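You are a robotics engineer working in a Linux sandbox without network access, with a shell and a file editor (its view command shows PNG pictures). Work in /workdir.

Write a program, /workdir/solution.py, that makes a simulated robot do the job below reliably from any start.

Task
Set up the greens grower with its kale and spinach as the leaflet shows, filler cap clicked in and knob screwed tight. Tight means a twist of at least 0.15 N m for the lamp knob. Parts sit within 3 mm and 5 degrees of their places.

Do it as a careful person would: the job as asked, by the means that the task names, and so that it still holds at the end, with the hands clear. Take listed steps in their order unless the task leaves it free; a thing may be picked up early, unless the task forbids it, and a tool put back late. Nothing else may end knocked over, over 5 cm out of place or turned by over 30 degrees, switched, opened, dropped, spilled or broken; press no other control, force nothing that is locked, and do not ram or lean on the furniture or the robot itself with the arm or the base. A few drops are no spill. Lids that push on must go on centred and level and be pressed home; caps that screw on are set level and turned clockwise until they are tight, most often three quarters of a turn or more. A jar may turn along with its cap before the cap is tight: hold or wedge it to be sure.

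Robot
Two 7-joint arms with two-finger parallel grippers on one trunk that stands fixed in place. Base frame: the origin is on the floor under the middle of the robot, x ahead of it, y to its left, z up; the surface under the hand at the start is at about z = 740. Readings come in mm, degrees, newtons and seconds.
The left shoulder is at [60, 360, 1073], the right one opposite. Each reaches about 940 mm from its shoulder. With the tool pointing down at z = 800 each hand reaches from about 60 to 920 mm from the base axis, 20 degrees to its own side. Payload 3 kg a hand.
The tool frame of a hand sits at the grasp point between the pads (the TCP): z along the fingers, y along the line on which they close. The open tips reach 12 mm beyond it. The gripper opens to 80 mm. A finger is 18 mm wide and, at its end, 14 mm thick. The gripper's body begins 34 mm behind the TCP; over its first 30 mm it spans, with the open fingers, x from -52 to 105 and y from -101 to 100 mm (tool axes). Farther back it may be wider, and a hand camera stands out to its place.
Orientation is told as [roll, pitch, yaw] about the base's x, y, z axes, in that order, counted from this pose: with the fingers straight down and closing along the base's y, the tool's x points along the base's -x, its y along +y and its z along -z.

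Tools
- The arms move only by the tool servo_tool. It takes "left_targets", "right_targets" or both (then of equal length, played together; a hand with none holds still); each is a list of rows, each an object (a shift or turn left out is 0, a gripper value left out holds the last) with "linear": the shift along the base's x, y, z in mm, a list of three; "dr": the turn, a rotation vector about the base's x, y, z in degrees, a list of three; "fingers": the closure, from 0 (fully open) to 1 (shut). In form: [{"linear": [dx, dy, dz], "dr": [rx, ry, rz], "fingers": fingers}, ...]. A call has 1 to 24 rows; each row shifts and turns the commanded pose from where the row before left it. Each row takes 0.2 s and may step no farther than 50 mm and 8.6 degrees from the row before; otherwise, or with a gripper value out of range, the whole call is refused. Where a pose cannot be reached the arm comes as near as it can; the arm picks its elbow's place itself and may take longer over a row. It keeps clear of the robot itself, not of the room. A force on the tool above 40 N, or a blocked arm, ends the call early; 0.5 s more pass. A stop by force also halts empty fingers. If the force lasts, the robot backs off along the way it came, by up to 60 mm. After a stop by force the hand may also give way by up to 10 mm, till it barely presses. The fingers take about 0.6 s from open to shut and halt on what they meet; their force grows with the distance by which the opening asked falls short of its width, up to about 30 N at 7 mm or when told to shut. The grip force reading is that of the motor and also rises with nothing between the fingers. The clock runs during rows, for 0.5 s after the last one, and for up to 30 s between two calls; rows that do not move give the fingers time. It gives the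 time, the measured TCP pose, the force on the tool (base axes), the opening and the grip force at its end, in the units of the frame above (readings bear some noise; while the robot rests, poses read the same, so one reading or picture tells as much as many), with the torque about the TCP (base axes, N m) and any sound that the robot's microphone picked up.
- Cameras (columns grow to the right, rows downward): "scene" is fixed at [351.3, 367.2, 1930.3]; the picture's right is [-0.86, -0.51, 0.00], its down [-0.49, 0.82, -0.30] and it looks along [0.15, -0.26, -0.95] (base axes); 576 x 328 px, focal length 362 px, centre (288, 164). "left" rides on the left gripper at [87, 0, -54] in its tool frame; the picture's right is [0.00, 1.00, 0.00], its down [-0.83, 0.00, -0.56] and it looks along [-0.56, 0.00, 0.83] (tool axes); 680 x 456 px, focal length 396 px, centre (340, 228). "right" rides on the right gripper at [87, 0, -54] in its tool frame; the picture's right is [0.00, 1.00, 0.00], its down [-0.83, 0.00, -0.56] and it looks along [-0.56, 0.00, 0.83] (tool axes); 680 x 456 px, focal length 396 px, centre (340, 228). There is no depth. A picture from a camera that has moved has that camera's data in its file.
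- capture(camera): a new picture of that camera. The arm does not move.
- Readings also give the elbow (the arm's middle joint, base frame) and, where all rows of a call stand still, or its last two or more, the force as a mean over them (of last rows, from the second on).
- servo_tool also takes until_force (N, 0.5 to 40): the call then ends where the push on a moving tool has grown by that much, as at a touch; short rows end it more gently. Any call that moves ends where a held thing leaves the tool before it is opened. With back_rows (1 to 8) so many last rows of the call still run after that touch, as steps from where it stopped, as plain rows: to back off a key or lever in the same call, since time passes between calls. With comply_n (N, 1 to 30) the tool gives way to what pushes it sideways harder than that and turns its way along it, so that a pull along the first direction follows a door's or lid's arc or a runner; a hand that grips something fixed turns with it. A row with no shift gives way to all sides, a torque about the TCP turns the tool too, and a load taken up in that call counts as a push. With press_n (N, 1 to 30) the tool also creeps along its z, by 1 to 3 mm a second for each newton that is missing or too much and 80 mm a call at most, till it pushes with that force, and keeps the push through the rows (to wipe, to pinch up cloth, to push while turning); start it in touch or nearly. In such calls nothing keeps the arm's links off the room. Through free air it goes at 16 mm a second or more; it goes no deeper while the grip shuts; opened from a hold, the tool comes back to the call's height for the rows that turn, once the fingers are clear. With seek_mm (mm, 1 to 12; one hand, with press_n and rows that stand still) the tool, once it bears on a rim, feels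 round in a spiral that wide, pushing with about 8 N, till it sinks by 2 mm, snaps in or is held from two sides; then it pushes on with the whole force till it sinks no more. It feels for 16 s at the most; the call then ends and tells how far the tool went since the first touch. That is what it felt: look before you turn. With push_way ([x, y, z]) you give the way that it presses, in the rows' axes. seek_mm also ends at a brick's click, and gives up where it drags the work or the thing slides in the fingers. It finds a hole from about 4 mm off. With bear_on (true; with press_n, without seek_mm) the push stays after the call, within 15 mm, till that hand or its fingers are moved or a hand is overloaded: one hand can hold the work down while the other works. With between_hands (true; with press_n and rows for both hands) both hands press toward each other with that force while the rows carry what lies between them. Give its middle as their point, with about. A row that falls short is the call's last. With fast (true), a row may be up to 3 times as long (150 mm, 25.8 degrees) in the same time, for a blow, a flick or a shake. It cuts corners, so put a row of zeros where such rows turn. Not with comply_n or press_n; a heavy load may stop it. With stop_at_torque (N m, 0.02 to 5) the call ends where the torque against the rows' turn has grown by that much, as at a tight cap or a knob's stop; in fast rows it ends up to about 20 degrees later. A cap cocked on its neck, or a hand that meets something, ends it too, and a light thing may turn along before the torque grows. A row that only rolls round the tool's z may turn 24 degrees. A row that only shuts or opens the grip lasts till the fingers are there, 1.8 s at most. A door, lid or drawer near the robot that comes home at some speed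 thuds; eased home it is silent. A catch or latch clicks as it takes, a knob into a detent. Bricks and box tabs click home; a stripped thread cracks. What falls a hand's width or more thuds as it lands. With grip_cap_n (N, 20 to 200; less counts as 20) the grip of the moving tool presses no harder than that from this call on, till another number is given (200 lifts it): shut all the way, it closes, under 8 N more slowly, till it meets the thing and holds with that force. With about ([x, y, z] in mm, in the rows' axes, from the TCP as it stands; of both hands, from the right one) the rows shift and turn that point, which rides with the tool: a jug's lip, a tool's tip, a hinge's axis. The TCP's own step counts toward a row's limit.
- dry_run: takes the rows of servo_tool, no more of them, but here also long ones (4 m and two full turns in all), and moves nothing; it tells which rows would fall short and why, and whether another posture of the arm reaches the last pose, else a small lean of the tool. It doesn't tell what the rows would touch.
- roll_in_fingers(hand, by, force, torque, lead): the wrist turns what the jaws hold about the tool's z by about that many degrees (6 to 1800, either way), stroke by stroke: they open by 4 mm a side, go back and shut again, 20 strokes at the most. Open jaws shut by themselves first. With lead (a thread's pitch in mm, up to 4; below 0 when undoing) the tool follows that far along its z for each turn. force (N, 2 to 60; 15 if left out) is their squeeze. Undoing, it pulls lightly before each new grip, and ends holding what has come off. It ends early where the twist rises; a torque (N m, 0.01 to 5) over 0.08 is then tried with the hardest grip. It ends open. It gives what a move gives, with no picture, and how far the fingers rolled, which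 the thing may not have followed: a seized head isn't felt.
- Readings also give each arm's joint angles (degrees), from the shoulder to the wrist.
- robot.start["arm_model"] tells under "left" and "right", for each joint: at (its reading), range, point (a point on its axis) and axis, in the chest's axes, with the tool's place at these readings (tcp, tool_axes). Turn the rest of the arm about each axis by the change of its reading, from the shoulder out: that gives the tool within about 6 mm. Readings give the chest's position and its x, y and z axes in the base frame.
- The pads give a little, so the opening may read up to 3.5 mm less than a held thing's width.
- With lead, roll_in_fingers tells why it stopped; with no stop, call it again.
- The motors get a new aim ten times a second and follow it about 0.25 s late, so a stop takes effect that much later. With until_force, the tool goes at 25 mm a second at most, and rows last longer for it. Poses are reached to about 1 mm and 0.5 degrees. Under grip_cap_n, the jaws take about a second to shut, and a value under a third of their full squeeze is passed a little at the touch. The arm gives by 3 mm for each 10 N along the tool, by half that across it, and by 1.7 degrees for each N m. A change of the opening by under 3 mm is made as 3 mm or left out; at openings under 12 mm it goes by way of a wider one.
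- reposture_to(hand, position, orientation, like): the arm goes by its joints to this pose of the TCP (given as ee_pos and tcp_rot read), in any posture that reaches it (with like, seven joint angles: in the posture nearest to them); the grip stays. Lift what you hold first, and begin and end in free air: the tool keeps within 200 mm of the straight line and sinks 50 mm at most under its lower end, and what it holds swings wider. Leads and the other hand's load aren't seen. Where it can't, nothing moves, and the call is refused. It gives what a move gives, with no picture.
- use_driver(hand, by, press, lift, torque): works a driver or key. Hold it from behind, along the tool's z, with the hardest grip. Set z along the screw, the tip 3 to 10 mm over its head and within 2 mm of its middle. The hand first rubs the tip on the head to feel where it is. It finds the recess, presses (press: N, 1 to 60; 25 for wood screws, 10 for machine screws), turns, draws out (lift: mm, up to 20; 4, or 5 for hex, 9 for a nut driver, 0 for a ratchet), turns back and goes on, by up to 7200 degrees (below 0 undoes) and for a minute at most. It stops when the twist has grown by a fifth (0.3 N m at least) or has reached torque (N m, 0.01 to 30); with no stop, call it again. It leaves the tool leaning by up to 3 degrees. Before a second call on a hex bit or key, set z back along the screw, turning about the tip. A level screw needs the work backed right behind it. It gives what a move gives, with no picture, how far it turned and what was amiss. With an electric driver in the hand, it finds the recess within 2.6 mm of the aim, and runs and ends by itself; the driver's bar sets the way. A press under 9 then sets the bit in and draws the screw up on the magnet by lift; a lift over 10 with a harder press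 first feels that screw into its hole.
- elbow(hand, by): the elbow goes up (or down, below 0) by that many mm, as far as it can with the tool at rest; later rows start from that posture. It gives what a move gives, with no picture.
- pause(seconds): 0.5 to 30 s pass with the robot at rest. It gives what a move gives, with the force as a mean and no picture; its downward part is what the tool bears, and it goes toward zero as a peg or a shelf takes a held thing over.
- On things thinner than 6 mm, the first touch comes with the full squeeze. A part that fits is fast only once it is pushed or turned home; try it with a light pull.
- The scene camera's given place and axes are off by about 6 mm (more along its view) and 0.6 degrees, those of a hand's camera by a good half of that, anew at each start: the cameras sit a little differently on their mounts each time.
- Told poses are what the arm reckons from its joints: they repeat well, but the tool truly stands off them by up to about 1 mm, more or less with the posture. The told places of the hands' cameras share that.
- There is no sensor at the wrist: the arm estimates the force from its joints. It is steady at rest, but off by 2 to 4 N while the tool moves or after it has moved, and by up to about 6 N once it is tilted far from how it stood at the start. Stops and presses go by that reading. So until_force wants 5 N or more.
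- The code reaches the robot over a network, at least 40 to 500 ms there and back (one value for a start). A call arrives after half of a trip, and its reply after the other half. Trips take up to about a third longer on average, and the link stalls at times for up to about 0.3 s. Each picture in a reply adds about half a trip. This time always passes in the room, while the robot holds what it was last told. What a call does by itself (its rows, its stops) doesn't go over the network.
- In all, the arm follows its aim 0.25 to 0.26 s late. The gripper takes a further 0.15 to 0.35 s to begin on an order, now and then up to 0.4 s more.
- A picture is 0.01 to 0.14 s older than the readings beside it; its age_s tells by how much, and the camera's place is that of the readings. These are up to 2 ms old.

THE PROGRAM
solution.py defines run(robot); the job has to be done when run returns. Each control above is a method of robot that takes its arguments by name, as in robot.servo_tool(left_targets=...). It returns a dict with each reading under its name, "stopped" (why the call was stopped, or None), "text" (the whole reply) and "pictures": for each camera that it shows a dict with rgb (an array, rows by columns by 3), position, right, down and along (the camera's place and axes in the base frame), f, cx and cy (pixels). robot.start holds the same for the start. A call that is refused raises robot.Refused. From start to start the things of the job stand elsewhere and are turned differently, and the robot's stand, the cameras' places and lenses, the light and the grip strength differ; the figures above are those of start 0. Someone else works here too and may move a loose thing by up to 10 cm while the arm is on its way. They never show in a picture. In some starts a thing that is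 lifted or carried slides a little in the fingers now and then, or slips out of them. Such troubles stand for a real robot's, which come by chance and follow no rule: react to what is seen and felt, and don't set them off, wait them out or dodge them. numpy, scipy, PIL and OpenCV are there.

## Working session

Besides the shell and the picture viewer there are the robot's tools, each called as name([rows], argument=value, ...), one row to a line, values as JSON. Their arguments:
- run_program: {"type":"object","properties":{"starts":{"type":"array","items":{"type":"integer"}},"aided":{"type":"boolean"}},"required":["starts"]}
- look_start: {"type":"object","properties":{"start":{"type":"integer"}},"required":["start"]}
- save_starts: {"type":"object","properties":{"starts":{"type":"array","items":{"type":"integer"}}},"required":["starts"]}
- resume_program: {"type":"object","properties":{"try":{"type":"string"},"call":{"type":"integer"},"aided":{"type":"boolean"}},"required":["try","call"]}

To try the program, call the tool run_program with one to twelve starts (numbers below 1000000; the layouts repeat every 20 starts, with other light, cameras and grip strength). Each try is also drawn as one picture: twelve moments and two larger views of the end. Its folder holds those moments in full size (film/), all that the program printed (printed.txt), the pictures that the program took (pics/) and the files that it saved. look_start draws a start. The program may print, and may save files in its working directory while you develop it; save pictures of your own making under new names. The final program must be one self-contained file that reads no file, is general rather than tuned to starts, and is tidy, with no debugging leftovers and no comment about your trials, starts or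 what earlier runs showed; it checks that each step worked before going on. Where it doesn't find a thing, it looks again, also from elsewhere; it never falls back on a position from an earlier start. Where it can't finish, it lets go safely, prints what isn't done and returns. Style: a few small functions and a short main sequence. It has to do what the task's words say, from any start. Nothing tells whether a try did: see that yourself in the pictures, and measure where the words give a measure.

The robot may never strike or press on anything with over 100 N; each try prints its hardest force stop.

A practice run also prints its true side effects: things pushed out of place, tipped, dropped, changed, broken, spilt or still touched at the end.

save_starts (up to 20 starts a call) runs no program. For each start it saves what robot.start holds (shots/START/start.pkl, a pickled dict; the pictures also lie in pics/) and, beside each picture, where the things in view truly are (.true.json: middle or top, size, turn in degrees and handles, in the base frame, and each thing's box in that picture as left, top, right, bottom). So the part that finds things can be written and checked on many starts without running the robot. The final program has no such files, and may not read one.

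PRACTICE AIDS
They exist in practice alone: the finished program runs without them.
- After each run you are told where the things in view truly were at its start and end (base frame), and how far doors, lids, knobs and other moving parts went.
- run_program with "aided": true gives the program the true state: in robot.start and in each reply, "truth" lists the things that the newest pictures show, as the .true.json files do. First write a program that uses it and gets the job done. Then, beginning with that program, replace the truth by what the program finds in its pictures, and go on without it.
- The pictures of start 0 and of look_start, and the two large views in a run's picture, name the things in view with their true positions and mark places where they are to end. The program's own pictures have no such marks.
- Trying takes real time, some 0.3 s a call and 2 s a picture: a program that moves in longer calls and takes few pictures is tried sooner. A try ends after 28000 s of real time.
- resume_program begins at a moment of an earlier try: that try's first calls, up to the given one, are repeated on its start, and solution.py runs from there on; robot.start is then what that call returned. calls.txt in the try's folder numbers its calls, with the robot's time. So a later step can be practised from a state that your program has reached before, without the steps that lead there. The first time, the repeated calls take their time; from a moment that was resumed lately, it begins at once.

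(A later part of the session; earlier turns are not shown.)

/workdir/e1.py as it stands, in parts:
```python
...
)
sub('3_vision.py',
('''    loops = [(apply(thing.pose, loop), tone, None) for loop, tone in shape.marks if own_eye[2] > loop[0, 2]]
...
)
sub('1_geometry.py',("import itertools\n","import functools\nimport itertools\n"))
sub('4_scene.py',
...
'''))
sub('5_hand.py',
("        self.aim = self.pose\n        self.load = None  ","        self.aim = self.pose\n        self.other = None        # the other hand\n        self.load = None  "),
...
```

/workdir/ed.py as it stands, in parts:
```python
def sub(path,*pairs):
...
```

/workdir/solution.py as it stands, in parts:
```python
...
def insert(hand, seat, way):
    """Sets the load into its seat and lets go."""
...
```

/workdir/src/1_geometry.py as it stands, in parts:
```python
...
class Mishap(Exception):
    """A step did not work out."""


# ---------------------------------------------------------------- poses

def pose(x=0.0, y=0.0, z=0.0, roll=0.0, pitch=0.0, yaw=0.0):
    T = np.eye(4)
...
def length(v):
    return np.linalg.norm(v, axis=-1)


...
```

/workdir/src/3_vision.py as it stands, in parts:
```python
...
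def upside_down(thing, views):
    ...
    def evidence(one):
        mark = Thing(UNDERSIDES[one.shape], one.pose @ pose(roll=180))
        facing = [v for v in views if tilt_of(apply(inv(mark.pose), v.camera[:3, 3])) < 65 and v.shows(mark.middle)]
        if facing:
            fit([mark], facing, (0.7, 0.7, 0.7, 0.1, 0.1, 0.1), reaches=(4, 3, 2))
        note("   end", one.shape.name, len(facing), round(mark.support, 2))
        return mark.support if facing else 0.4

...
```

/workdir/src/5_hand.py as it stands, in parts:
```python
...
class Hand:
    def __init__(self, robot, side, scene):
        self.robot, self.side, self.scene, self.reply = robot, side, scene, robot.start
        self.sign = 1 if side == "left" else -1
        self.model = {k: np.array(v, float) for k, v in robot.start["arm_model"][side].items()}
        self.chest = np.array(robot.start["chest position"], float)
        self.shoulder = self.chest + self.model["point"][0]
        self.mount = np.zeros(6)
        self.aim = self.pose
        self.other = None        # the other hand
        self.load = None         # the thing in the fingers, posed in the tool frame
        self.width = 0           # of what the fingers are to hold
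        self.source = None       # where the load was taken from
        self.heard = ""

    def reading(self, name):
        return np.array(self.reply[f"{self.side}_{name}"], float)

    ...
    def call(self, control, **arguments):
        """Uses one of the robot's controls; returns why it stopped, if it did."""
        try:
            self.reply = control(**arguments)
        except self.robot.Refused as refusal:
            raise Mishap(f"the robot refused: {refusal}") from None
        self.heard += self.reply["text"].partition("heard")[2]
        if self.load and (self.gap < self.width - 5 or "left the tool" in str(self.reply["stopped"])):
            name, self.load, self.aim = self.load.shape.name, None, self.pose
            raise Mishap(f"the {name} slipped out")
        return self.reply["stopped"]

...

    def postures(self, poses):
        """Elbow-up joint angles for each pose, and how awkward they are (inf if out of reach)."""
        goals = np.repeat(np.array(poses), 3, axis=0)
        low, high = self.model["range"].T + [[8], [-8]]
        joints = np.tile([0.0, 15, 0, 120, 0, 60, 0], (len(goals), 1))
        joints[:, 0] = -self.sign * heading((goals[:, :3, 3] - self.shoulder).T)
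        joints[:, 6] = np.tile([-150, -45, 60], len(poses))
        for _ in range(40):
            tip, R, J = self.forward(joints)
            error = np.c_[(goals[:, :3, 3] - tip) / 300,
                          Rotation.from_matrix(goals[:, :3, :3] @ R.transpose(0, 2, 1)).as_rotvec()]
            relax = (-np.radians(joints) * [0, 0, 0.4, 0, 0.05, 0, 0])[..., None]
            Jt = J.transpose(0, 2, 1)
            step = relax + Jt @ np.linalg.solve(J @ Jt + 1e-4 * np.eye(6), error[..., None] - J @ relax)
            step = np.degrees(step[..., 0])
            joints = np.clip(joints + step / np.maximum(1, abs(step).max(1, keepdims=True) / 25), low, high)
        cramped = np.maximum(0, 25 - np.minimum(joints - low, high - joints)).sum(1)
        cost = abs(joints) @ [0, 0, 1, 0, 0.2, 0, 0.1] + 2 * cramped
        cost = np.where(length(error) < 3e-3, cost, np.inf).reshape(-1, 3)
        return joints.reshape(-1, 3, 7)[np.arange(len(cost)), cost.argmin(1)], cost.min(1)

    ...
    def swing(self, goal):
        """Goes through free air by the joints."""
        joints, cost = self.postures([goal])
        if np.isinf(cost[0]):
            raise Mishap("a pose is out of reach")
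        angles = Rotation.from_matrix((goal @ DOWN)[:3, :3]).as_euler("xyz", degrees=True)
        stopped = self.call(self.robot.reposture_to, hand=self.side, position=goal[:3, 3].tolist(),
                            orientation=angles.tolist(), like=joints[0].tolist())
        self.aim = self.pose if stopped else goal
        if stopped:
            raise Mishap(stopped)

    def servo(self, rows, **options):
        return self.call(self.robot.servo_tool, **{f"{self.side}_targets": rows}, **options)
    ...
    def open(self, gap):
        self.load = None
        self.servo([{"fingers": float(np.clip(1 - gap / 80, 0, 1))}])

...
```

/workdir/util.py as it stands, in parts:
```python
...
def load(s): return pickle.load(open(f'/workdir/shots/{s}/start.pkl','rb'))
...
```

```bash
cd /workdir && cat src/8_job.py dev.py; cat exp2.py
```

```text
# ---------------------------------------------------------------- bringing the tank within reach

def strain(scene, hands, poses):
    """How hard it is for the arms to reach the seats at each of the tank's poses."""
    seats = [(*xy, 0) for xy in (*BASKET_HOLES, GAUGE_HOLE, FILLER_HOLE, PUMP_FRAME, SOCKET)]
    seats = np.array([apply(T, seats)[:, :2] for T in poses])
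    left, right = (length(seats - hand.shoulder[:2]) for hand in hands)
    excess = [right.max(1) - 770, right[:, -1] - 745, left[:, -2:].max(1) - 745,
              400 - np.minimum(left[:, -2:].min(1), right.min(1)), 120 - room_in(~scene.leaflet)[cells(seats)].min(1)]
    return [1, 2, 2, 2, 2] @ np.maximum(excess, 0)


def better_spots(scene, hands):
    """The poses to which the tank can slide to be easier to work on, best first."""
    tank = scene.fitted(TANK)
    bare, outline = scene.bare(scene.grower), TANK.skin[TANK.skin[:, 2] < 1][::3]
    room = room_in(bare) - room_in(~bare)

    def slid(x, y, turn):
        return shifted(pose(yaw=turn) @ shifted(tank.pose, -tank.middle), tank.middle + [x, y, 0])

    moves = grid_in((-320, -260, -40), (60, 160, 40), 10)
    gain = (strain(scene, hands, [tank.pose]) - strain(scene, hands, [slid(*move) for move in moves])
            - 15 - length(moves * [1, 1, 3]) / 15)
    for move in moves[np.argsort(-gain)[:(gain > 0).sum()]]:
        gaps = [room[cells(apply(slid(*move * part), outline))].min() for part in np.linspace(0, 1, 9)]
        if min(gaps) >= min(gaps[0], 10) - 2 and gaps[-1] > 8:
            yield slid(*move)


def slide_tank(hand):
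    """Slides the tank by a wall or by its socket to where the arms work better; tells whether it did."""
    scene, tank = hand.scene, hand.scene.fitted(TANK)
    holds = [(0, -58, 58, 0), (-40, 58, 58, 0), (40, 58, 58, 0), (-128, 0, 58, 90), (128, 0, 58, 90)]
    grasps = [pose(x, y, z, yaw=yaw + flip) @ pose(**lean) @ DOWN
              for x, y, z, yaw in (holds if scene.base is tank else [(*SOCKET, 54, 90)])
              for flip in (0, 180) for lean in ({}, {"pitch": 18}, {"pitch": -18})]
    for goal in itertools.islice(better_spots(scene, (hand, hand.other)), 20):
        way, gap = (inv(tank.pose) @ goal)[:3, 3], width_at(TANK, grasps[0]) + SLACK
        cost = (hand.costs([tank.pose @ grasp for grasp in grasps], gap, [tank])
                + hand.costs([goal @ grasp for grasp in grasps], gap, scene.grower))
        cost += [abs(np.cross(grasp[:3, 3], way)[2]) / length(way) + 2 * (180 - tilt(grasp)) for grasp in grasps]
        if cost.min() < np.inf:
            grasp = grasps[cost.argmin()]
            note("slide", way.round(), turn_between(tank.pose, goal).round(), grasp[:3, 3])
            seize(hand, tank, grasp)
            hand.move(goal @ grasp, step=10)
            scene.shift_grower(levelled(hand.aim @ inv(grasp), TABLE) @ inv(tank.pose))
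            release(hand)
            return True
    return False


def bring_near(hand):
    """Slides the tank, if need be, till both arms reach all its seats."""
    for _ in range(4):
        try:
            if not slide_tank(hand):
                return
        except Mishap as mishap:
            note("MISHAP", mishap)
        hand.scene.chart(find_grower(hand))


# ---------------------------------------------------------------- fitting the parts

@dataclass(eq=False)
class Seat:
    shape: Shape
    on: Shape                # the part that takes it
    place: np.ndarray        # its pose in that part's frame
    depth: float             # how far it goes in
    shorts: tuple = (0,)     # from how far above its place it may slide in by itself
    leaves: int = 0          # 1 for spinach, -1 for kale
    grips: float = 0         # how far above its place its snap or thread begins

    @property
    def name(self):
        return ("", "spinach ", "kale ")[self.leaves] + self.shape.name


STEPS = [
    Seat(PUMP, TANK, pose(*PUMP_FRAME, 7), 8),
    Seat(DECK, TANK, pose(z=75), 8),
    *(Seat(BASKET, DECK, pose(*xy, -40), 40, (0, 12, 20)) for xy in BASKET_HOLES),
    *(Seat(PLUG, DECK, pose(*xy, -36), 48, (14, 20, 27), int(np.sign(xy[0]))) for xy in BASKET_HOLES),
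    *(Seat(DOME, DECK, pose(*xy, 3), 10) for xy in BASKET_HOLES),
    Seat(GAUGE, DECK, pose(*GAUGE_HOLE, -56), 56, (0, 12)),
    Seat(CAP, DECK, pose(*FILLER_HOLE, -7.3), 7.3, grips=3),
    Seat(POST, TANK, pose(*SOCKET, 20), 42),
    Seat(LAMP, POST, pose(z=170), 35),
    Seat(KNOB, LAMP, pose(z=24), 11, grips=9)]


def choose(hand, seat):
    """The best plan for one of the loose parts that fit the seat, and those parts."""
    scene = hand.scene
    parts = [t for t in scene.loose if t.shape is seat.shape and t.greenness * seat.leaves >= 0]
    if not parts:
        raise Mishap(f"no {seat.name} is in sight")
    goals = alike(seat.shape, scene.fitted(seat.on).pose @ seat.place, 18)
    plans = [plan(hand, part, goals, seat.shorts, seat.shape is KNOB) for part in parts]
    note("plan", seat.name, [round(min(p.cost, 9999)) for p in plans])
    return min(plans, key=lambda p: p.cost), parts


def feel_home(hand, seat, home, short, seek):
    """Lowers the load into its seat, with seek feeling round for the hole; tells whether it is in."""
    def left_over():
        return hand.pose[2, 3] - home[2, 3] - short - seat.grips

    hand.go(shifted(home, UP * (seat.depth + 4)), step=10)
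    touched = hand.move(shifted(home, UP * (short or -5)), step=4 if seat.depth > 20 else 2, until_force=6)
    note("depth", seat.name, (hand.pose[:3, 3] - home[:3, 3]).round(2))
    if seek and left_over() > 2 and seat.shape is not PLUG:
        hand.press(8, seek_mm=4)
        note("depth after seek", seat.name, (hand.pose[:3, 3] - home[:3, 3]).round(2))
    return bool(touched or short) and left_over() < 2


def click_in(hand):
    for force in (26, 30):
        if not re.search("snap|click", hand.heard):
            hand.press(force, 2)
    if not re.search("snap|click", hand.heard):
        raise Mishap("the filler cap did not click in")


def screw_tight(hand, home):
    hand.load = None
    for _ in range(5):
        stopped = hand.call(hand.robot.roll_in_fingers, hand=hand.side, by=1200, force=25, torque=0.22, lead=1.25)
        hand.aim = hand.pose
        note("screw", (hand.pose[:3, 3] - home[:3, 3]).round(2))
        if stopped and "torque" in stopped:
            return
    raise Mishap("the knob does not get tight")


def observe(hand, seat, helped):
    """Measures the load and its seat; helped, by the other hand's camera as well."""
    scene, host = hand.scene, hand.scene.fitted(seat.on)
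    views = [hand.look()] if tilt(hand.load.pose) > 150 else []
    if helped or not views:
        views += watch(hand, (host.pose @ seat.place)[:3, 3] + UP * seat.depth)
    if not views:
        return
    load = see_load(hand, views)
    if seat.shape is DECK and not helped:
        return
    there = see_grower(scene, views, 3, load)
    if host is not scene.base:
        there = see_fitted(scene, host, views, load) or there and host.shape is TANK
    if not there:
        raise Mishap("the grower is not where it was")


def insert(hand, seat, way):
    """Sets the load into its seat and lets go."""
    scene, host = hand.scene, hand.scene.fitted(seat.on)
    place = inv(host.pose) @ way.goal

    def home():
        return tool_for(hand, host.pose @ place)

    hand.travel(shifted(home(), UP * (seat.depth + 30)))
    if tilt(hand.load.pose) > 150:
        observe(hand, seat, helped=False)
    for attempt in range(3):
        hand.go(shifted(home(), UP * (seat.depth + 22)))
        observe(hand, seat, helped=attempt > 0)
        hand.heard, scene.highest = "", max(scene.top, Thing(seat.shape, way.goal).top)
        if feel_home(hand, seat, home(), way.short, seek=attempt > 0):
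            break
        hand.lift(seat.depth + 8, step=10)
    else:
        raise Mishap(f"the {seat.name} does not go in")
    if seat.shape is CAP:
        click_in(hand)
    if seat.shape is KNOB:
        screw_tight(hand, home())
    release(hand, 50)


def seated(scene, seat, views):
    """Tells whether the views show a part in the seat, and if so adds it to the grower."""
    due = scene.fitted(seat.on).pose @ seat.place
    part = Thing(seat.shape, due)
    if seat.shape is PLUG:
        face = grid_in((-7, -7, 50), (7, 7, 50), 2)
        shares = [colour_share(part, views, colour, face) for colour in ("soil", "green", "purple")]
        note("plant", np.round(shares, 2))
        good = sum(shares) > 0.4
    else:
        fit([part], views, (2, 2, 2, 3, 3, 3), scene.things, reaches=(10, 7, 5, 3, 2))
        off, askew = length((part.pose - due)[:3, 3]), tilt(inv(due) @ part.pose)
        note("seated", seat.name, (part.pose - due)[:3, 3].round(1), round(askew, 1), round(part.support, 2), round(colour_share(part, views), 2))
        good = part.support > 0.5 and colour_share(part, views) > 0.2 and off < 3.5 and askew < 5
    if good:
        scene.grower.append(Thing(seat.shape, due, seat=seat))
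    return good


def install(hand, seat):
    """Fits one part and looks that it sits right."""
    scene = hand.scene
    if seat.shape in (DECK, POST):
        see_fitted(scene, scene.fitted(TANK), find_grower(hand))
    for _ in range(5):
        way, parts = choose(hand, seat)
        if way.cost < np.inf:
            break
        make_way(hand, min(parts, key=lambda part: tilt(part.pose)))
    else:
        raise Mishap(f"there is no way to fit the {seat.name}")
    pick(hand, way)
    insert(hand, seat, way)
    if not (tilt(hand.aim) > 150 and seated(scene, seat, [hand.look()]) or seated(scene, seat, find_grower(hand))):
        raise Mishap(f"the {seat.name} is not seen in its place")


def recover(hand, seat):
    """After a mishap: puts back what is held, and looks what is where now."""
    scene, spot = hand.scene, hand.pose[:3, 3] * [1, 1, 0] + UP * (TABLE + 30)
    for holder in (hand, hand.other):
        if holder.load:
            put_down(holder, holder.source)
    views = find_grower(hand) + views_around(hand, spot, 3, 340, 8)
    if seat.shape in missing(hand) and not seat.grips:
        seated(scene, seat, views)
    domes = [t for t in scene.grower if t.shape is DOME and not scene.fitted(LAMP)]
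    for thing in scene.loose + domes:
        if not borne_out(thing, views, scene.things):
            note("struck", brief(thing))
            scene.strike_off(thing)
    take_stock(hand, views, 0)
    if not scene.fitted(POST):
        bring_near(hand if hand.side == "left" else hand.other)


def to_do(scene):
    return [seat for seat in STEPS if not any(thing.seat is seat for thing in scene.grower)]


def assemble(left, right):
    """Takes the leaflet's steps in their order, and tries again after a mishap."""
    setbacks, troubled = Counter(), False
    while to_do(left.scene):
        seat = to_do(left.scene)[0]
        try:
            (recover if troubled else install)(left if seat.shape in KIT["left"] else right, seat)
            troubled = False
        except Mishap as mishap:
            note("MISHAP", mishap)
            setbacks[seat] += 1
            troubled = True
            if setbacks[seat] > 7:
                raise


def prepare(left, right):
    left_views = survey_left(left)
    bring_near(left)
    take_stock(right, survey_right(right), 1)
    take_stock(left, left_views, 1)


def withdraw(hand):
    """Lays down what the hand still holds and takes the hand away."""
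    try:
        if hand.load:
            put_down(hand, hand.source)
        hand.park()
    except Mishap as mishap:
        print(f"The {hand.side} hand could not be withdrawn: {mishap}.")


def run(robot):
    scene = Scene()
    left, right = Hand(robot, "left", scene), Hand(robot, "right", scene)
    left.other, right.other = right, left
    try:
        prepare(left, right)
        assemble(left, right)
    except Mishap as mishap:
        print(f"Stopped, as {mishap}. Not fitted: {', '.join(seat.name for seat in to_do(scene))}.")
    withdraw(right)
    withdraw(left)


# ======== development hooks
import pickle as _pk, traceback as _tb, time as _time
_LOG=open('log.txt','w');_N=[0];_VIEWS=[];_T=[0];_PIC=[0]
def note(*a): print('%.0f'%_T[0],*a,file=_LOG,flush=True)
def brief(t,views=None): return (t.shape.name[:3], *t.middle.round().astype(int).tolist(), round(tilt(t.pose)), round(float(merit(t, views) if views else t.support), 2), *([round(float(t.greenness), 2)] if t.shape is PLUG else []))
_DROP=0;_rng=np.random.default_rng()
class _Proxy:
    def __init__(s,r): s.r=r;s.start=r.start;s.Refused=r.Refused
    def __getattr__(s,n):
        def f(**k):
            _N[0]+=1
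            try: rep=getattr(s.r,n)(**k)
            except s.r.Refused as e: _REF[0]+=1;note('   #%d REFUSED'%_N[0],n,e,*[np.round(k[a]).tolist() for a in('position','orientation','like') if a in k]);raise
            _T[0]=rep.get('time_s',_T[0])
            if n=='dry_run': return rep
            if n=='capture':
                _PIC[0]=rep['pictures'][k['camera']];note('   #%d capture'%_N[0],k['camera']);return rep
            h=k.get('hand') or k.get('camera') or ('left' if 'left_targets' in k else 'right')
            rows=k.get(h+'_targets');d={a:b for a,b in k.items() if a not in(h+'_targets','hand','like','position','orientation','push_way')}
            if rows: d['n']=len(rows);d['d']=np.sum([r.get('linear',[0,0,0]) for r in rows],0).round(1).tolist()
            if rows and 'fingers' in rows[0]: d['f']=round(rows[0]['fingers'],2)
            extra=[l for l in rep['text'].split('\n') if l.strip() and not l.startswith(('left_','right_','time_s','chest','left joints','right joints'))]
            note('   #%d'%_N[0],n[:5],h[0],d,rep[h+'_ee_pos'],rep[h+'_tcp_rot'],'F',rep[h+'_wrist_force'],'g',rep[h+'_finger_gap'],rep[h+'_finger_force'],('STOP '+str(rep['stopped']).split('; the commanded')[0].replace('the force on the tool changed by as much as was asked','force').replace('stopped in ','')) if rep['stopped'] else '',' / '.join(l for l in extra if not l.startswith('stopped in'))[:500] if n!='capture' else '')
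            return rep
        return f
_look=Hand.look
def _look2(self):
    v=_look(self);v.n=_N[0];v.side=self.side;v.gap=self.gap;v.tool=self.pose
    _VIEWS.append(dict(n=v.n,side=v.side,pic={k:x for k,x in _PIC[0].items() if k!='rgb'},tool=v.tool,gap=v.gap,mount=self.mount.copy(),fits=[]));return v
Hand.look=_look2
_fit=fit
def fit(things,views,doubt,others=(),*a,**k):
    before=[t.pose.copy() for t in things];_fit(things,views,doubt,others,*a,**k)
    if len(views)<=2 and _DEPTH[0]==0 and things:
        A=k.get('axes',np.eye(3))
        for t,b in zip(things,before):
            note('  fit',t.shape.name,[v.n for v in views],'d',((t.middle-apply(b,t.shape.middle))@A).round(2),(turn_between(b,t.pose)@A).round(1),'sup %.2f'%t.support)
            for v in views:
                for r in _VIEWS:
                    if r['n']==v.n: r['fits'].append(dict(name=t.shape.name,before=b,after=t.pose.copy(),doubt=doubt,axes=A,others=[(o.shape.name,o.pose.copy()) for o in others if o is not t]))
_DEPTH=[0]
def _quiet(f):
    def g(*a,**k):
        _DEPTH[0]+=1
        try: return f(*a,**k)
        finally: _DEPTH[0]-=1
    return g
find,find_fallen,upside_down,borne_out=map(_quiet,(find,find_fallen,upside_down,borne_out))
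_SH={s.name:s for s in (TANK,DECK,LAMP,POST,PUMP,BASKET,PLUG,DOME,GAUGE,CAP,KNOB)}
import io as _io,zlib as _z,base64 as _b
def _dump(h):
    def t(x): return x and (x.shape.name,x.pose,x.support,x.greenness,STEPS.index(x.seat) if x.seat else None)
    sc=h[0].scene
    return dict(loose=[t(x) for x in sc.loose],grower=[t(x) for x in sc.grower],maps={k:v for k,v in sc.__dict__.items() if k not in('loose','grower')},
        hands={x.side:{k:(v if k!='reply' else {a:b for a,b in v.items() if a!='pictures'}) for k,v in x.__dict__.items() if k not in('robot','scene','load','other')} for x in h})
_install=install;_SAVED=set()
def install(hand,seat):
    k=STEPS.index(seat)
    if k>=_UPTO: raise KeyError('upto')
    if k not in _SAVED:
        _SAVED.add(k);d=_dump((hand,hand.other));d['k']=k;d['n']=_N[0]
        note('STEP',k,seat.name,'after call',_N[0]-_REF[0])
        open('state%02d.z'%k,'wb').write(_z.compress(_pk.dumps(d)))
    return _install(hand,seat)
_recover=recover
def recover(hand,seat):
    if not(hand.load or hand.other.load):
        d=_dump((hand,hand.other));d['k']=STEPS.index(seat);d['n']=_N[0];d['troubled']=1
        note('RECOVER',_N[0],'after call',_N[0]-_REF[0]);open('state%02d.z'%_N[0],'wb').write(_z.compress(_pk.dumps(d)))
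    return _recover(hand,seat)
def _load(robot,d):
    _N[0]=d['n'];sc=Scene();sc.__dict__.update(d['maps'])
    sc.loose,sc.grower=([Thing(_SH[x[0]],*x[1:4],STEPS[x[4]] if len(x)>4 and x[4] is not None else None) for x in d[k]] for k in('loose','grower'));H=[]
    for t,s in zip(sc.grower[1:],STEPS): t.seat=t.seat or s
    for side in('left','right'):
        h=Hand.__new__(Hand);h.__dict__.update(d['hands'][side]);h.robot=robot;h.scene=sc;h.load=None;H.append(h)
    H[0].other,H[1].other=H[1],H[0];return H
def _resume(robot):
    d=_pk.loads(_z.decompress(_b.b64decode(_STATE)));H=_load(robot,d)
    try:
        if _EXP: _EXP(*H)
        if d.get('troubled'):
            s=STEPS[d['k']];recover(H[s.shape not in KIT['left']],s)
        assemble(*H)
    except Mishap as m: print('stopped',m)
    withdraw(H[1]);withdraw(H[0])
_swing=Hand.swing;_DROPPED=Counter()
def _swing2(self,goal):
    if self.load and _DROP and _rng.random()<_DROP/(1+3*_DROPPED[self.load.shape]):
        _DROPPED[self.load.shape]+=1;way=(goal-self.aim)[:3,3]*_rng.uniform(0,1);way[2]=0
        n=int(length(way)/45)+4;rows=[{'linear':(way/n).tolist()} for _ in range(n)];rows[-4]['fingers']=1-(self.width+7)/80
        note('INJECT',self.load.shape.name);self.servo(rows);self.servo([{'fingers':1.}]);self.aim=self.pose
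    _swing(self,goal)
Hand.swing=_swing2
_EXP=None;_REF=[0]
_run=run;_STATE=None;_UPTO=99
def run(robot):
    try: (_resume if _STATE else _run)(_Proxy(robot))
    except Exception as e: note(_tb.format_exc());print('EXC',repr(e)[:150])
    finally:
        _pk.dump(_VIEWS,open('views.pkl','wb'))
def _EXP(L,R):
    rng=np.random.default_rng(1);L.park();out=[]
    for i in range(4000):
        if len(out)>=110: break
        g=pose(rng.uniform(280,720),rng.uniform(-450,350),0,yaw=rng.uniform(0,360),pitch=rng.choice([0,25,-25,45,-45,56,-56,70,-70,88,-88]))@DOWN
        g[2,3]=R.cruising_height(g)+15
        j,c=R.postures([g])
        if np.isinf(c[0]): continue
        sh=(g-R.aim)[:3,3];tu=turn_between(R.aim,g)
        t=R.robot.dry_run(right_targets=[{'linear':sh.tolist(),'dr':tu.tolist()}])['text']
        j0=R.reading('joint angles');a=R.aim
        try: R.swing(g);ok=1
        except Mishap as m: ok=str(m)
        out.append((g,j[0],c[0],ok,t,j0,a,R.reading('joint angles')))
    _pk.dump(out,open('exp2.pkl','wb'))
    raise Mishap('done')
```

```bash
cd /workdir && cat > a1.py <<'E'
import pickle,numpy as np
from scipy.spatial.transform import Rotation as Ro
o=pickle.load(open('runs/015_start44/exp2.pkl','rb'))
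print(len(o),sum(x[3]==1 for x in o))
for g,j,c,ok,t,j0,a,j1 in o:
    if ok!=1:
        print(g[:3,3].round(),'z',g[:3,2].round(2),'x',g[:3,0].round(2),'j',j.round(),round(c),'from',a[:3,3].round(),j0.round(),'|',ok[18:120],'|',t[:260].replace('\n',' '))
E
python3 a1.py
```

```text
110 107
[351. 326. 950.] z [ 0.7   0.07 -0.71] x [0.7  0.07 0.71] j [ 77.  37.  -4.  90. -55.  49. -75.] 23 from [ 599.  -17. 1035.] [  11.   24.    4.  112.   91.   84. -136.] |  it found no way there; nothing moved | right hand would fall short: row 1 (row 1: the arm would meet the other arm; short by 17.0 mm and 6.0 degrees; no clear posture reaches the last pose from here; it does with the tool turned by [-2.0, 15.0, 0.0] degrees about the base axes)
[313. 320. 954.] z [ 0.8   0.21 -0.56] x [0.54 0.14 0.83] j [ 81.  33.  -4.  99. -75.  48. -62.] 26 from [407. 176. 999.] [  53.   12.    2.  123.   99.   29. -122.] |  it found no way there; nothing moved | right hand would fall short: row 1 (row 1: the arm would meet the other arm; short by 36.0 mm and 28.0 degrees; no clear posture reaches the last pose from here; it does with the tool turned by [-7.0, 29.0, 0.0] degrees about the base axes)
[402. 280. 973.] z [ 0.94  0.09 -0.34] x [0.34 0.03 0.94] j [ 76.  33.  -4.  99. -88.  58. -52.] 27 from [ 518. -279.  954.] [ -4.   8.  -4. 133.  55.  74.  38.] |  it found no way there; nothing moved | right hand would fall short: row 1 (row 1: the arm would meet the other arm; short by 60.0 mm and 10.0 degrees; no clear posture reaches the last pose from here; it does with the tool turned by [5.0, -10.0, 10.0] degrees about the base axes)
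```

```bash
cd /workdir && grep -H REFUSED runs/01[0-4]*/log.txt | cut -c1-260 | head -30; cat > a1.py <<'E'
import pickle,numpy as np
o=pickle.load(open('runs/015_start44/exp2.pkl','rb'))
r=[]
for g,j,c,ok,t,j0,a,j1 in o:
    w=g[:3,3]-250*g[:3,2]
    r.append((round(np.linalg.norm(w-[60,360,1073])),round(np.linalg.norm(w[:2])),w.round().tolist(),ok==1,round(abs(j-j1).max()) ,t[:130] if 'short' in t else ''))
for x in sorted(r)[:12]: print(x)
print()
for x in sorted(r,key=lambda x:x[1])[:12]: print(x)
print(sorted(x[4] for x in r if x[3])[-20:])
E
python3 a1.py
```

```text
runs/013_start50/log.txt:553    #391 REFUSED reposture_to it found no way there; nothing moved
runs/013_start50/log.txt:616    #429 REFUSED reposture_to it found no way there; nothing moved
runs/013_start50/log.txt:724    #495 REFUSED reposture_to it found no way there; nothing moved
runs/013_start50/log.txt:788    #533 REFUSED reposture_to it found no way there; nothing moved
runs/013_start50/log.txt:850    #571 REFUSED reposture_to it found no way there; nothing moved
runs/013_start50/log.txt:914    #609 REFUSED reposture_to it found no way there; nothing moved
runs/013_start61/log.txt:320    #223 REFUSED reposture_to it found no way there; nothing moved
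runs/013_start61/log.txt:380    #257 REFUSED reposture_to it found no way there; nothing moved
runs/013_start61/log.txt:441    #291 REFUSED reposture_to it found no way there; nothing moved
runs/013_start61/log.txt:501    #325 REFUSED reposture_to it found no way there; nothing moved
runs/013_start61/log.txt:561    #359 REFUSED reposture_to it found no way there; nothing moved
runs/013_start61/log.txt:621    #393 REFUSED reposture_to it found no way there; nothing moved
runs/013_start61/log.txt:681    #427 REFUSED reposture_to it found no way there; nothing moved
runs/014_start44/log.txt:580    #395 REFUSED reposture_to it found no way there; nothing moved
(107, 291, [112.0, 269.0, 1094.0], False, 174, 'right hand would fall short: row 1 (row 1: the arm would meet the other arm; short by 36.0 mm and 28.0 degrees; no clear posture r')
(137, 354, [175.0, 308.0, 1127.0], False, 146, 'right hand would fall short: row 1 (row 1: the arm would meet the other arm; short by 17.0 mm and 6.0 degrees; no clear posture re')
(150, 308, [168.0, 258.0, 1058.0], False, 143, 'right hand would fall short: row 1 (row 1: the arm would meet the other arm; short by 60.0 mm and 10.0 degrees; no clear posture r')
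(262, 472, [317.0, 350.0, 1024.0], True, 1, '')
(298, 372, [310.0, 206.0, 1127.0], True, 2, '')
(348, 239, [231.0, 62.0, 1127.0], True, 1, 'right hand would fall short: row 1 (row 1: joint 5, 6 at its end (1 is at the shoulder); short by 38.0 mm and 20.0 degrees; anothe')
(356, 294, [282.0, 82.0, 1058.0], True, 3, 'right hand would fall short: row 1 (row 1: joint 5, 6 at its end (1 is at the shoulder); short by 14.0 mm and 23.0 degrees; anothe')
(378, 445, [400.0, 195.0, 1058.0], True, 2, '')
(390, 526, [440.0, 288.0, 1024.0], True, 1, '')
(398, 373, [351.0, 126.0, 1209.0], True, 5, '')
(400, 244, [244.0, 9.0, 1127.0], True, 1, '')
(405, 532, [453.0, 278.0, 1127.0], True, 2, '')

(468, 226, [212.0, -79.0, 1127.0], True, 1, '')
(348, 239, [231.0, 62.0, 1127.0], True, 1, 'right hand would fall short: row 1 (row 1: joint 5, 6 at its end (1 is at the shoulder); short by 38.0 mm and 20.0 degrees; anothe')
(400, 244, [244.0, 9.0, 1127.0], True, 1, '')
(107, 291, [112.0, 269.0, 1094.0], False, 174, 'right hand would fall short: row 1 (row 1: the arm would meet the other arm; short by 36.0 mm and 28.0 degrees; no clear posture r')
(356, 294, [282.0, 82.0, 1058.0], True, 3, 'right hand would fall short: row 1 (row 1: joint 5, 6 at its end (1 is at the shoulder); short by 14.0 mm and 23.0 degrees; anothe')
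(150, 308, [168.0, 258.0, 1058.0], False, 143, 'right hand would fall short: row 1 (row 1: the arm would meet the other arm; short by 60.0 mm and 10.0 degrees; no clear posture r')
(410, 311, [309.0, 35.0, 1058.0], True, 7, '')
(433, 339, [336.0, 45.0, 1183.0], True, 2, '')
(465, 345, [345.0, -3.0, 1127.0], True, 3, '')
(137, 354, [175.0, 308.0, 1127.0], False, 146, 'right hand would fall short: row 1 (row 1: the arm would meet the other arm; short by 17.0 mm and 6.0 degrees; no clear posture re')
(631, 368, [296.0, -219.0, 1157.0], True, 0, '')
(460, 368, [368.0, 19.0, 1058.0], True, 2, '')
[3, 3, 3, 3, 4, 4, 4, 4, 4, 4, 5, 5, 5, 5, 5, 5, 5, 7, 7, 11]
```

```bash
cd /workdir && for r in "013_start50 553" "013_start61 320" "014_start44 580"; do set -- $r; echo == $1; sed -n "$(($2-7)),$(($2+1))p" runs/$1/log.txt | cut -c1-220; done; grep -n "reposture" runs/014_start44/calls.txt | tail -3; grep -c . runs/014_start44/calls.txt;  grep -h -i "refus" runs/01[34]*/calls.txt | head
```

```text
== 013_start50
484    #344 repos r {} [659.0, 115.0, 986.3] [0.3, 0.2, 72.2] F [0.5, 1.1, -0.3] g 16.5 40.7  
484    #345 capture right
484   fit gauge [345] d [-0.76 -0.78 -0.08] [0.2 0.1 0. ] sup 0.87
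484   fit deck [345] d [-0.39  0.18  0.17] [0. 0. 0.] sup 0.99
486    #346 servo r {'n': 2, 'd': [-1.3, -0.4, -79.0]} [656.3, 116.3, 907.4] [0.3, 0.2, 72.3] F [0.4, -0.3, 0.9] g 16.5 41.3  
486    #347 capture right
486   fit gauge [347] d [ 0.49 -0.3  -0.02] [ 0.1 -0.   0. ] sup 0.83
486   fit deck [347] d [0.6  0.09 0.04] [-0. -0.  0.] sup 0.96
487    #348 servo r {'n': 2, 'd': [0.5, 0.6, -18.1]} [657.1, 116.4, 890.1] [0.2, 0.1, 72.2] F [0.6, -0.4, 1.4] g 16.5 40.7  
== 013_start61
293    #202 repos r {} [540.4, 10.7, 953.3] [-0.3, -0.1, 36.9] F [-0.7, 0.8, 0.9] g 24.0 17.6  
293    #203 capture right
293   fit plug [203] d [-0.75 -1.1  -0.02] [-0.1 -0.   0. ] sup 0.98
293   fit deck [203] d [0.43 0.73 0.23] [ 0.   0.  -0.1] sup 0.84
294    #204 servo r {'n': 2, 'd': [-0.9, 1.3, -54.9]} [540.3, 11.0, 898.7] [-0.3, -0.2, 36.7] F [1.3, 0.0, 0.2] g 24.0 16.9  
294    #205 capture right
294   fit plug [205] d [0.58 0.23 0.01] [-0.2  0.  -0. ] sup 0.70
294   fit plug [205] d [ 0.82  0.22 -0.21] [-0.2 -0.1 -0. ] sup 0.70
294   fit plug [205] d [3.49 0.23 1.44] [-0.2  4.7 -0. ] sup 0.70
== 014_start44
410:410 603.2 s reposture_to
412:412 606.1 s reposture_to
414:414 610.7 s reposture_to
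415
```

```bash
cd /workdir && for r in 013_start50 013_start61 014_start44; do echo == $r; grep -m1 -B7 -A1 REFUSED runs/$r/log.txt | cut -c1-200; done
```

```text
== 013_start50
543    #385 servo l {'until_force': 8, 'n': 6, 'd': [0.0, 0.0, -30.0]} [514.0, 374.4, 765.7] [-1.0, -1.4, 85.3] F [0.0, 0.7, -1.1] g 26.4 0.1  
545    #386 servo l {'grip_cap_n': 200, 'n': 2, 'd': [0, 0, 0], 'f': 1.0} [513.9, 374.4, 765.8] [-1.0, -1.4, 85.4] F [-0.3, 0.7, -1.3] g 15.6 41.0  
546    #387 servo l {'n': 3, 'd': [0.0, 0.0, 30.0]} [513.0, 374.5, 795.3] [-1.0, -1.3, 85.4] F [-1.1, 0.6, -1.7] g 15.6 40.4  
547    #388 servo l {'n': 4, 'd': [0.0, 0.0, 150.7]} [513.6, 374.8, 946.1] [-0.9, -1.3, 85.3] F [-1.7, 0.5, -1.9] g 15.6 40.7  
552    #389 repos l {} [562.0, 11.6, 1044.3] [6.9, 87.6, -90.5] F [1.4, -0.7, -3.8] g 15.6 40.8  
553    #390 servo l {'n': 3, 'd': [0.0, 0.0, -92.0]} [562.1, 11.6, 952.8] [2.6, 87.8, -94.9] F [1.1, -1.2, -4.0] g 15.6 41.1  
553 watch 0 239.2401852105355
553    #391 REFUSED reposture_to it found no way there; nothing moved
553 MISHAP the robot refused: it found no way there; nothing moved
== 013_start61
311    #217 servo r {'until_force': 8, 'n': 6, 'd': [0.0, 0.0, -30.0]} [495.7, -480.8, 756.0] [0.2, -24.4, 89.9] F [0.0, 1.0, 2.1] g 35.2 0.1  
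312    #218 servo r {'grip_cap_n': 20, 'n': 2, 'd': [0, 0, 0], 'f': 1.0} [495.7, -480.8, 756.1] [0.2, -24.4, 89.9] F [0.0, 1.1, 2.1] g 24.0 19.4  
314    #219 servo r {'n': 3, 'd': [0.0, 0.0, 30.0]} [495.5, -480.7, 786.6] [0.2, -24.4, 89.9] F [0.7, 1.7, -1.8] g 24.0 19.1  
315    #220 servo r {'n': 4, 'd': [0.0, 0.0, 145.4]} [496.1, -481.2, 931.6] [0.3, -24.4, 89.9] F [0.9, 3.3, -0.1] g 24.0 19.7  
319    #221 repos r {} [482.3, 17.3, 945.0] [-0.3, 62.0, 76.4] F [1.9, -0.3, 0.2] g 24.0 19.8  
320    #222 servo r {'n': 2, 'd': [0.0, 0.0, -55.0]} [482.3, 17.1, 890.3] [-0.3, 61.9, 76.5] F [0.7, -0.4, 1.2] g 24.0 19.8  
320 watch 15 67.64052581258358
320    #223 REFUSED reposture_to it found no way there; nothing moved
320 MISHAP the robot refused: it found no way there; nothing moved
== 014_start44
572    #389 capture right
572   fit dome [389] d [-0.49  0.23 -0.27] [-0.  0.  0.] sup 0.97
574    #390 servo r {'n': 1, 'd': [-0.5, 0.2, -30.3]} [690.3, -134.2, 796.0] [0.1, -14.0, 42.5] F [-0.4, -0.1, -2.1] g 53.7 0.0  
576    #391 servo r {'until_force': 8, 'n': 6, 'd': [0.0, 0.0, -30.0]} [690.6, -133.9, 766.2] [0.1, -14.0, 42.5] F [-0.8, -1.6, -0.2] g 53.7 0.2  
578    #392 servo r {'grip_cap_n': 20, 'n': 2, 'd': [0, 0, 0], 'f': 1.0} [690.2, -134.1, 765.2] [0.1, -14.0, 42.5] F [0.0, -1.2, -1.0] g 41.6 16.4  
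579    #393 servo r {'n': 3, 'd': [0.0, 0.0, 30.0]} [690.1, -134.6, 795.8] [0.1, -14.0, 42.5] F [-0.7, -1.6, -1.9] g 41.6 17.1  
580    #394 servo r {'n': 4, 'd': [0.0, 0.0, 147.5]} [689.8, -134.6, 942.6] [0.1, -13.9, 42.5] F [2.0, -1.6, -1.2] g 41.6 16.6  
580    #395 REFUSED reposture_to it found no way there; nothing moved
580 MISHAP the robot refused: it found no way there; nothing moved
```

```bash
cd /workdir && cat > /tmp/e.py <<'E'
import sys; sys.path.insert(0,'/workdir')
from ed import sub
sub('5_hand.py',
('''        self.heard = ""

''','''        self.heard = ""
        self.refused = []        # goals to which the arm found no way

'''),
('''        cost = np.where(length(error) < 3e-3, cost, np.inf).reshape(-1, 3)
''','''        cost = np.where((length(error) < 3e-3) & self.admits(goals), cost, np.inf).reshape(-1, 3)
'''),
('''    def postures(self, poses):
''','''    def admits(self, poses):
        """Which tool poses keep the wrist off the robot's body, and are like none that was refused."""
        wrists = poses[:, :3, 3] - 250 * poses[:, :3, 2]
        fine = (length(wrists - self.shoulder * [1, -1, 1]) > 230) & (length(wrists[:, :2]) > 200)
        for T in self.refused:
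            fine &= abs((poses - T) / [0.25, 0.25, 0.25, 40]).max((1, 2)) > 1
        return fine

    def postures(self, poses):
'''),
('''        stopped = self.call(self.robot.reposture_to, hand=self.side, position=goal[:3, 3].tolist(),
                            orientation=angles.tolist(), like=joints[0].tolist())
''','''        try:
            stopped = self.call(self.robot.reposture_to, hand=self.side, position=goal[:3, 3].tolist(),
                                orientation=angles.tolist(), like=joints[0].tolist())
        except Refusal:
            self.refused.append(goal)
            raise
'''),
('''            raise Mishap(f"the robot refused: {refusal}") from None''','''            raise Refusal(f"the robot refused: {refusal}") from None'''))
sub('1_geometry.py',('''    """A step did not work out."""
''','''    """A step did not work out."""


class Refusal(Mishap):
    """The robot turned a call down."""
'''))
sub('3_vision.py',('if facing else 0.4','if facing else 0.3'))
E
cat ed.py; python3 /tmp/e.py && ./build.sh && wc solution.py; cat sm.sh lg.sh
```

```text
def sub(path,*pairs):
    path='/workdir/src/'+path if '/' not in path else path
    s=open(path).read()
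    for a,b in pairs:
        if isinstance(a,tuple):
            i=s.index(a[0]);j=s.index(a[1],i) if a[1] else len(s);s=s[:i]+b+s[j:]
        else:
            assert s.count(a)==1,(path,a,s.count(a));s=s.replace(a,b)
    open(path,'w').write(s)
 1806 10086 82198 solution.py
#!/bin/bash
# compact summary of runs
for d in /workdir/runs/$1*; do echo "== $(basename $d) $(tail -1 $d/calls.txt|cut -c1-16) step $(grep STEP $d/log.txt|tail -1|cut -d' ' -f3)"; awk '{if($2~/^#/){n=$2}; if($0~/MISHAP|SLID|REFUSED|aside|Error|slide |limit|crack|INJECT|inspect|after seek/){$1=n;print}}' $d/log.txt | sed 's/; the commanded.*//;s/stopped in row//;s/{.*STOP//' | cut -c1-${2:-130} | head -${3:-14}; done
#!/bin/bash
# usage: lg.sh run from to
f=$(ls -d /workdir/runs/$1*|head -1)/log.txt
awk -v a=${2:-0} -v b=${3:-99999} '{if($2~/^#/){n=substr($2,2)+0}; if(n>=a&&n<=b)print}' $f | grep -v capture | sed "s/'grip_cap_n'/cap/;s/'until_force'/until/;s/'//g;s/, /,/g;s/  */ /g;s/: /:/g" | cut -c1-${4:-260}
```

run_program(starts=[62,63,64,65])

```text
start 62: the program ran to its end; ended at 1019 s after 629 calls; force stops 7, the hardest at 40 N; side effects: none; picture: runs/016_start62/film.png
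truly, at the start (base frame, mm): grower tank middle [581.0, 153.0, 775.0], turned -159.0 degrees; water pump middle [713.0, -32.0, 771.0], turned -90.0 degrees; planting deck middle [674.0, 437.0, 765.0], turned -91.0 degrees; net basket middle [493.0, -32.0, 774.0], turned -90.0 degrees; kale plug middle [704.0, -204.0, 773.0], turned -179.0 degrees; clear dome middle [641.0, -32.0, 767.0], turned -90.0 degrees; net basket middle [493.0, -104.0, 774.0], turned -90.0 degrees; kale plug middle [561.0, -1.0, 773.0], turned -4.0 degrees; clear dome middle [641.0, -104.0, 767.0], turned -90.0 degrees; net basket middle [493.0, -176.0, 774.0], turned -90.0 degrees; spinach plug middle [749.0, -274.0, 773.0], turned 89.0 degrees; clear dome middle [641.0, -176.0, 767.0], turned -90.0 degrees; net basket middle [460.0, -264.0, 774.0], turned -25.0 degrees; spinach plug middle [578.0, -62.0, 773.0], turned 27.0 degrees; clear dome middle [581.0, -251.0, 767.0], turned -107.0 degrees; water gauge middle [713.0, -248.0, 784.0], turned -90.0 degrees
truly, at the end (base frame, mm): grower tank middle [531.0, 139.0, 775.0], turned -158.0 degrees; water pump middle [727.0, -34.0, 771.0], turned -84.0 degrees; planting deck middle [674.0, 437.0, 765.0], turned -91.0 degrees; net basket middle [493.0, -32.0, 774.0], turned -90.0 degrees; kale plug middle [704.0, -204.0, 773.0], turned -179.0 degrees; clear dome middle [641.0, -32.0, 767.0], turned -90.0 degrees; net basket middle [493.0, -104.0, 774.0], turned -90.0 degrees; kale plug middle [561.0, -1.0, 773.0], turned -4.0 degrees; clear dome middle [641.0, -104.0, 767.0], turned -90.0 degrees; net basket middle [493.0, -176.0, 774.0], turned -90.0 degrees; spinach plug middle [749.0, -274.0, 773.0], turned 89.0 degrees; clear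 dome middle [641.0, -176.0, 767.0], turned -90.0 degrees; net basket middle [460.0, -264.0, 774.0], turned -25.0 degrees; spinach plug middle [578.0, -62.0, 773.0], turned 27.0 degrees; clear dome middle [581.0, -251.0, 767.0], turned -107.0 degrees; water gauge middle [713.0, -248.0, 784.0], turned -90.0 degrees
Stopped, as the grower is not where it was. Not fitted: pump, deck, basket, basket, basket, basket, kale plug, kale plug, spinach plug, spinach plug, dome, dome, dome, dome, gauge, filler cap, post, lamp, knob.

start 63: the program ran to its end; ended at 1076 s after 508 calls; force stops 0; side effects: none; picture: runs/016_start63/film.png
truly, at the start (base frame, mm): grower tank middle [803.0, 97.0, 775.0], turned -179.0 degrees; water pump middle [813.0, -82.0, 771.0], turned -90.0 degrees; planting deck middle [784.0, 420.0, 765.0], turned -90.0 degrees; net basket middle [593.0, -82.0, 774.0], turned -90.0 degrees; kale plug middle [667.0, -226.0, 773.0], turned -90.0 degrees; clear dome middle [734.0, -38.0, 766.0], turned -59.0 degrees; net basket middle [593.0, -154.0, 774.0], turned -90.0 degrees; kale plug middle [659.0, -76.0, 773.0], turned -30.0 degrees; clear dome middle [748.0, -130.0, 767.0], turned 127.0 degrees; net basket middle [609.0, -219.0, 774.0], turned 98.0 degrees; spinach plug middle [660.0, -278.0, 773.0], turned 48.0 degrees; clear dome middle [741.0, -226.0, 767.0], turned -90.0 degrees; net basket middle [560.0, -326.0, 774.0], turned 19.0 degrees; spinach plug middle [667.0, -154.0, 773.0], turned -90.0 degrees; clear dome middle [628.0, -347.0, 764.0], turned -108.0 degrees; water gauge middle [813.0, -298.0, 784.0], turned -90.0 degrees
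truly, at the end (base frame, mm): grower tank middle [595.0, 64.0, 775.0], turned 173.0 degrees; planting deck middle [598.0, 82.0, 820.0], turned 173.0 degrees; net basket middle [626.0, 61.0, 801.0], turned -86.0 degrees; kale plug middle [627.0, 61.0, 804.0], turned -66.0 degrees; clear dome middle [506.0, 76.0, 837.0], turned -127.0 degrees; kale plug middle [686.0, 54.0, 804.0], turned -21.0 degrees; clear dome middle [626.0, 61.0, 837.0], turned 140.0 degrees; net basket middle [566.0, 68.0, 801.0], turned 119.0 degrees; spinach plug middle [506.0, 75.0, 804.0], turned 90.0 degrees; clear dome middle [685.0, 54.0, 837.0], turned -107.0 degrees; net basket middle [506.0, 76.0, 801.0], turned 53.0 degrees; spinach plug middle [566.0, 68.0, 804.0], turned -76.0 degrees; clear dome middle [566.0, 68.0, 837.0], turned -23.0 degrees; water gauge middle [682.0, 106.0, 795.0], turned -17.0 degrees; lamp post middle [588.0, 6.0, 863.0], turned 83.0 degrees; lamp hood middle [593.0, 45.0, 941.0], turned 172.0 degrees

start 64: the program ran to its end; ended at 509 s after 152 calls; force stops 0; side effects: none; picture: runs/016_start64/film.png
truly, at the start (base frame, mm): grower tank middle [584.0, 53.0, 775.0], turned -8.0 degrees; water pump middle [763.0, -132.0, 771.0], turned -90.0 degrees; planting deck middle [733.0, 405.0, 765.0], turned -93.0 degrees; net basket middle [543.0, -132.0, 774.0], turned -90.0 degrees; kale plug middle [637.0, -135.0, 773.0], turned -55.0 degrees; clear dome middle [691.0, -132.0, 767.0], turned -90.0 degrees; net basket middle [543.0, -204.0, 774.0], turned -90.0 degrees; kale plug middle [624.0, -198.0, 773.0], turned -136.0 degrees; clear dome middle [691.0, -204.0, 767.0], turned -90.0 degrees; net basket middle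 [542.0, -296.0, 774.0], turned -115.0 degrees; spinach plug middle [626.0, -379.0, 773.0], turned -104.0 degrees; clear dome middle [691.0, -276.0, 767.0], turned -90.0 degrees; net basket middle [508.0, -375.0, 774.0], turned 156.0 degrees; spinach plug middle [639.0, -320.0, 773.0], turned -115.0 degrees; clear dome middle [686.0, -379.0, 767.0], turned -59.0 degrees; water gauge middle [763.0, -348.0, 784.0], turned -90.0 degrees
truly, at the end (base frame, mm): grower tank middle [584.0, 53.0, 775.0], turned -8.0 degrees; water pump middle [653.0, -10.0, 769.0], turned 170.0 degrees; planting deck middle [733.0, 405.0, 765.0], turned -93.0 degrees; net basket middle [543.0, -132.0, 774.0], turned -90.0 degrees; kale plug middle [637.0, -135.0, 773.0], turned -55.0 degrees; clear dome middle [691.0, -132.0, 767.0], turned -90.0 degrees; net basket middle [543.0, -204.0, 774.0], turned -90.0 degrees; kale plug middle [624.0, -198.0, 773.0], turned -136.0 degrees; clear dome middle [691.0, -204.0, 767.0], turned -90.0 degrees; net basket middle [542.0, -296.0, 774.0], turned -115.0 degrees; spinach plug middle [626.0, -379.0, 773.0], turned -104.0 degrees; clear dome middle [691.0, -276.0, 767.0], turned -90.0 degrees; net basket middle [508.0, -375.0, 774.0], turned 156.0 degrees; spinach plug middle [639.0, -320.0, 773.0], turned -115.0 degrees; clear dome middle [686.0, -379.0, 767.0], turned -59.0 degrees; water gauge middle [763.0, -348.0, 784.0], turned -90.0 degrees
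Stopped, as there is no way to take the pump. Not fitted: pump, deck, basket, basket, basket, basket, kale plug, kale plug, spinach plug, spinach plug, dome, dome, dome, dome, gauge, filler cap, post, lamp, knob.

start 65: the program ran to its end; ended at 729 s after 371 calls; force stops 0; side effects: none; picture: runs/016_start65/film.png
truly, at the start (base frame, mm): grower tank middle [693.0, 100.0, 775.0], turned -17.0 degrees; water pump middle [813.0, -82.0, 771.0], turned -90.0 degrees; planting deck middle [774.0, 429.0, 765.0], turned -90.0 degrees; net basket middle [615.0, -84.0, 774.0], turned 166.0 degrees; kale plug middle [667.0, -226.0, 773.0], turned -90.0 degrees; clear dome middle [741.0, -82.0, 767.0], turned -90.0 degrees; net basket middle [593.0, -154.0, 774.0], turned -90.0 degrees; kale plug middle [669.0, -92.0, 773.0], turned 96.0 degrees; clear dome middle [741.0, -154.0, 767.0], turned -90.0 degrees; net basket middle [593.0, -226.0, 774.0], turned -90.0 degrees; spinach plug middle [653.0, -345.0, 765.0], turned 146.0 degrees; clear dome middle [741.0, -226.0, 767.0], turned -90.0 degrees; net basket middle [482.0, -260.0, 766.0], turned 66.0 degrees; spinach plug middle [648.0, -166.0, 773.0], turned 158.0 degrees; clear dome middle [740.0, -324.0, 767.0], turned 174.0 degrees; water gauge middle [813.0, -298.0, 784.0], turned -90.0 degrees
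truly, at the end (base frame, mm): grower tank middle [614.0, 65.0, 775.0], turned -6.0 degrees; planting deck middle [612.0, 47.0, 820.0], turned -6.0 degrees; net basket middle [644.0, 62.0, 801.0], turned 159.0 degrees; kale plug middle [526.0, 77.0, 804.0], turned -65.0 degrees; clear dome middle [741.0, -82.0, 767.0], turned -90.0 degrees; net basket middle [525.0, 76.0, 801.0], turned -75.0 degrees; kale plug middle [583.0, 69.0, 804.0], turned 128.0 degrees; clear dome middle [741.0, -154.0, 767.0], turned -90.0 degrees; net basket middle [583.0, 69.0, 801.0], turned -65.0 degrees; spinach plug middle [653.0, -345.0, 765.0], turned 146.0 degrees; clear dome middle [741.0, -226.0, 767.0], turned -90.0 degrees; spinach plug middle [643.0, 62.0, 804.0], turned 171.0 degrees; clear dome middle [740.0, -324.0, 767.0], turned 174.0 degrees; lamp post middle [561.0, 431.0, 763.0], turned 22.0 degrees; lamp hood middle [643.0, 429.0, 760.0], turned -90.0 degrees; filler cap middle [827.0, -142.0, 758.0], turned -81.0 degrees
Stopped, as there is no way to take the plug. Not fitted: spinach plug, dome, dome, dome, dome, gauge, filler cap, post, lamp, knob.
```

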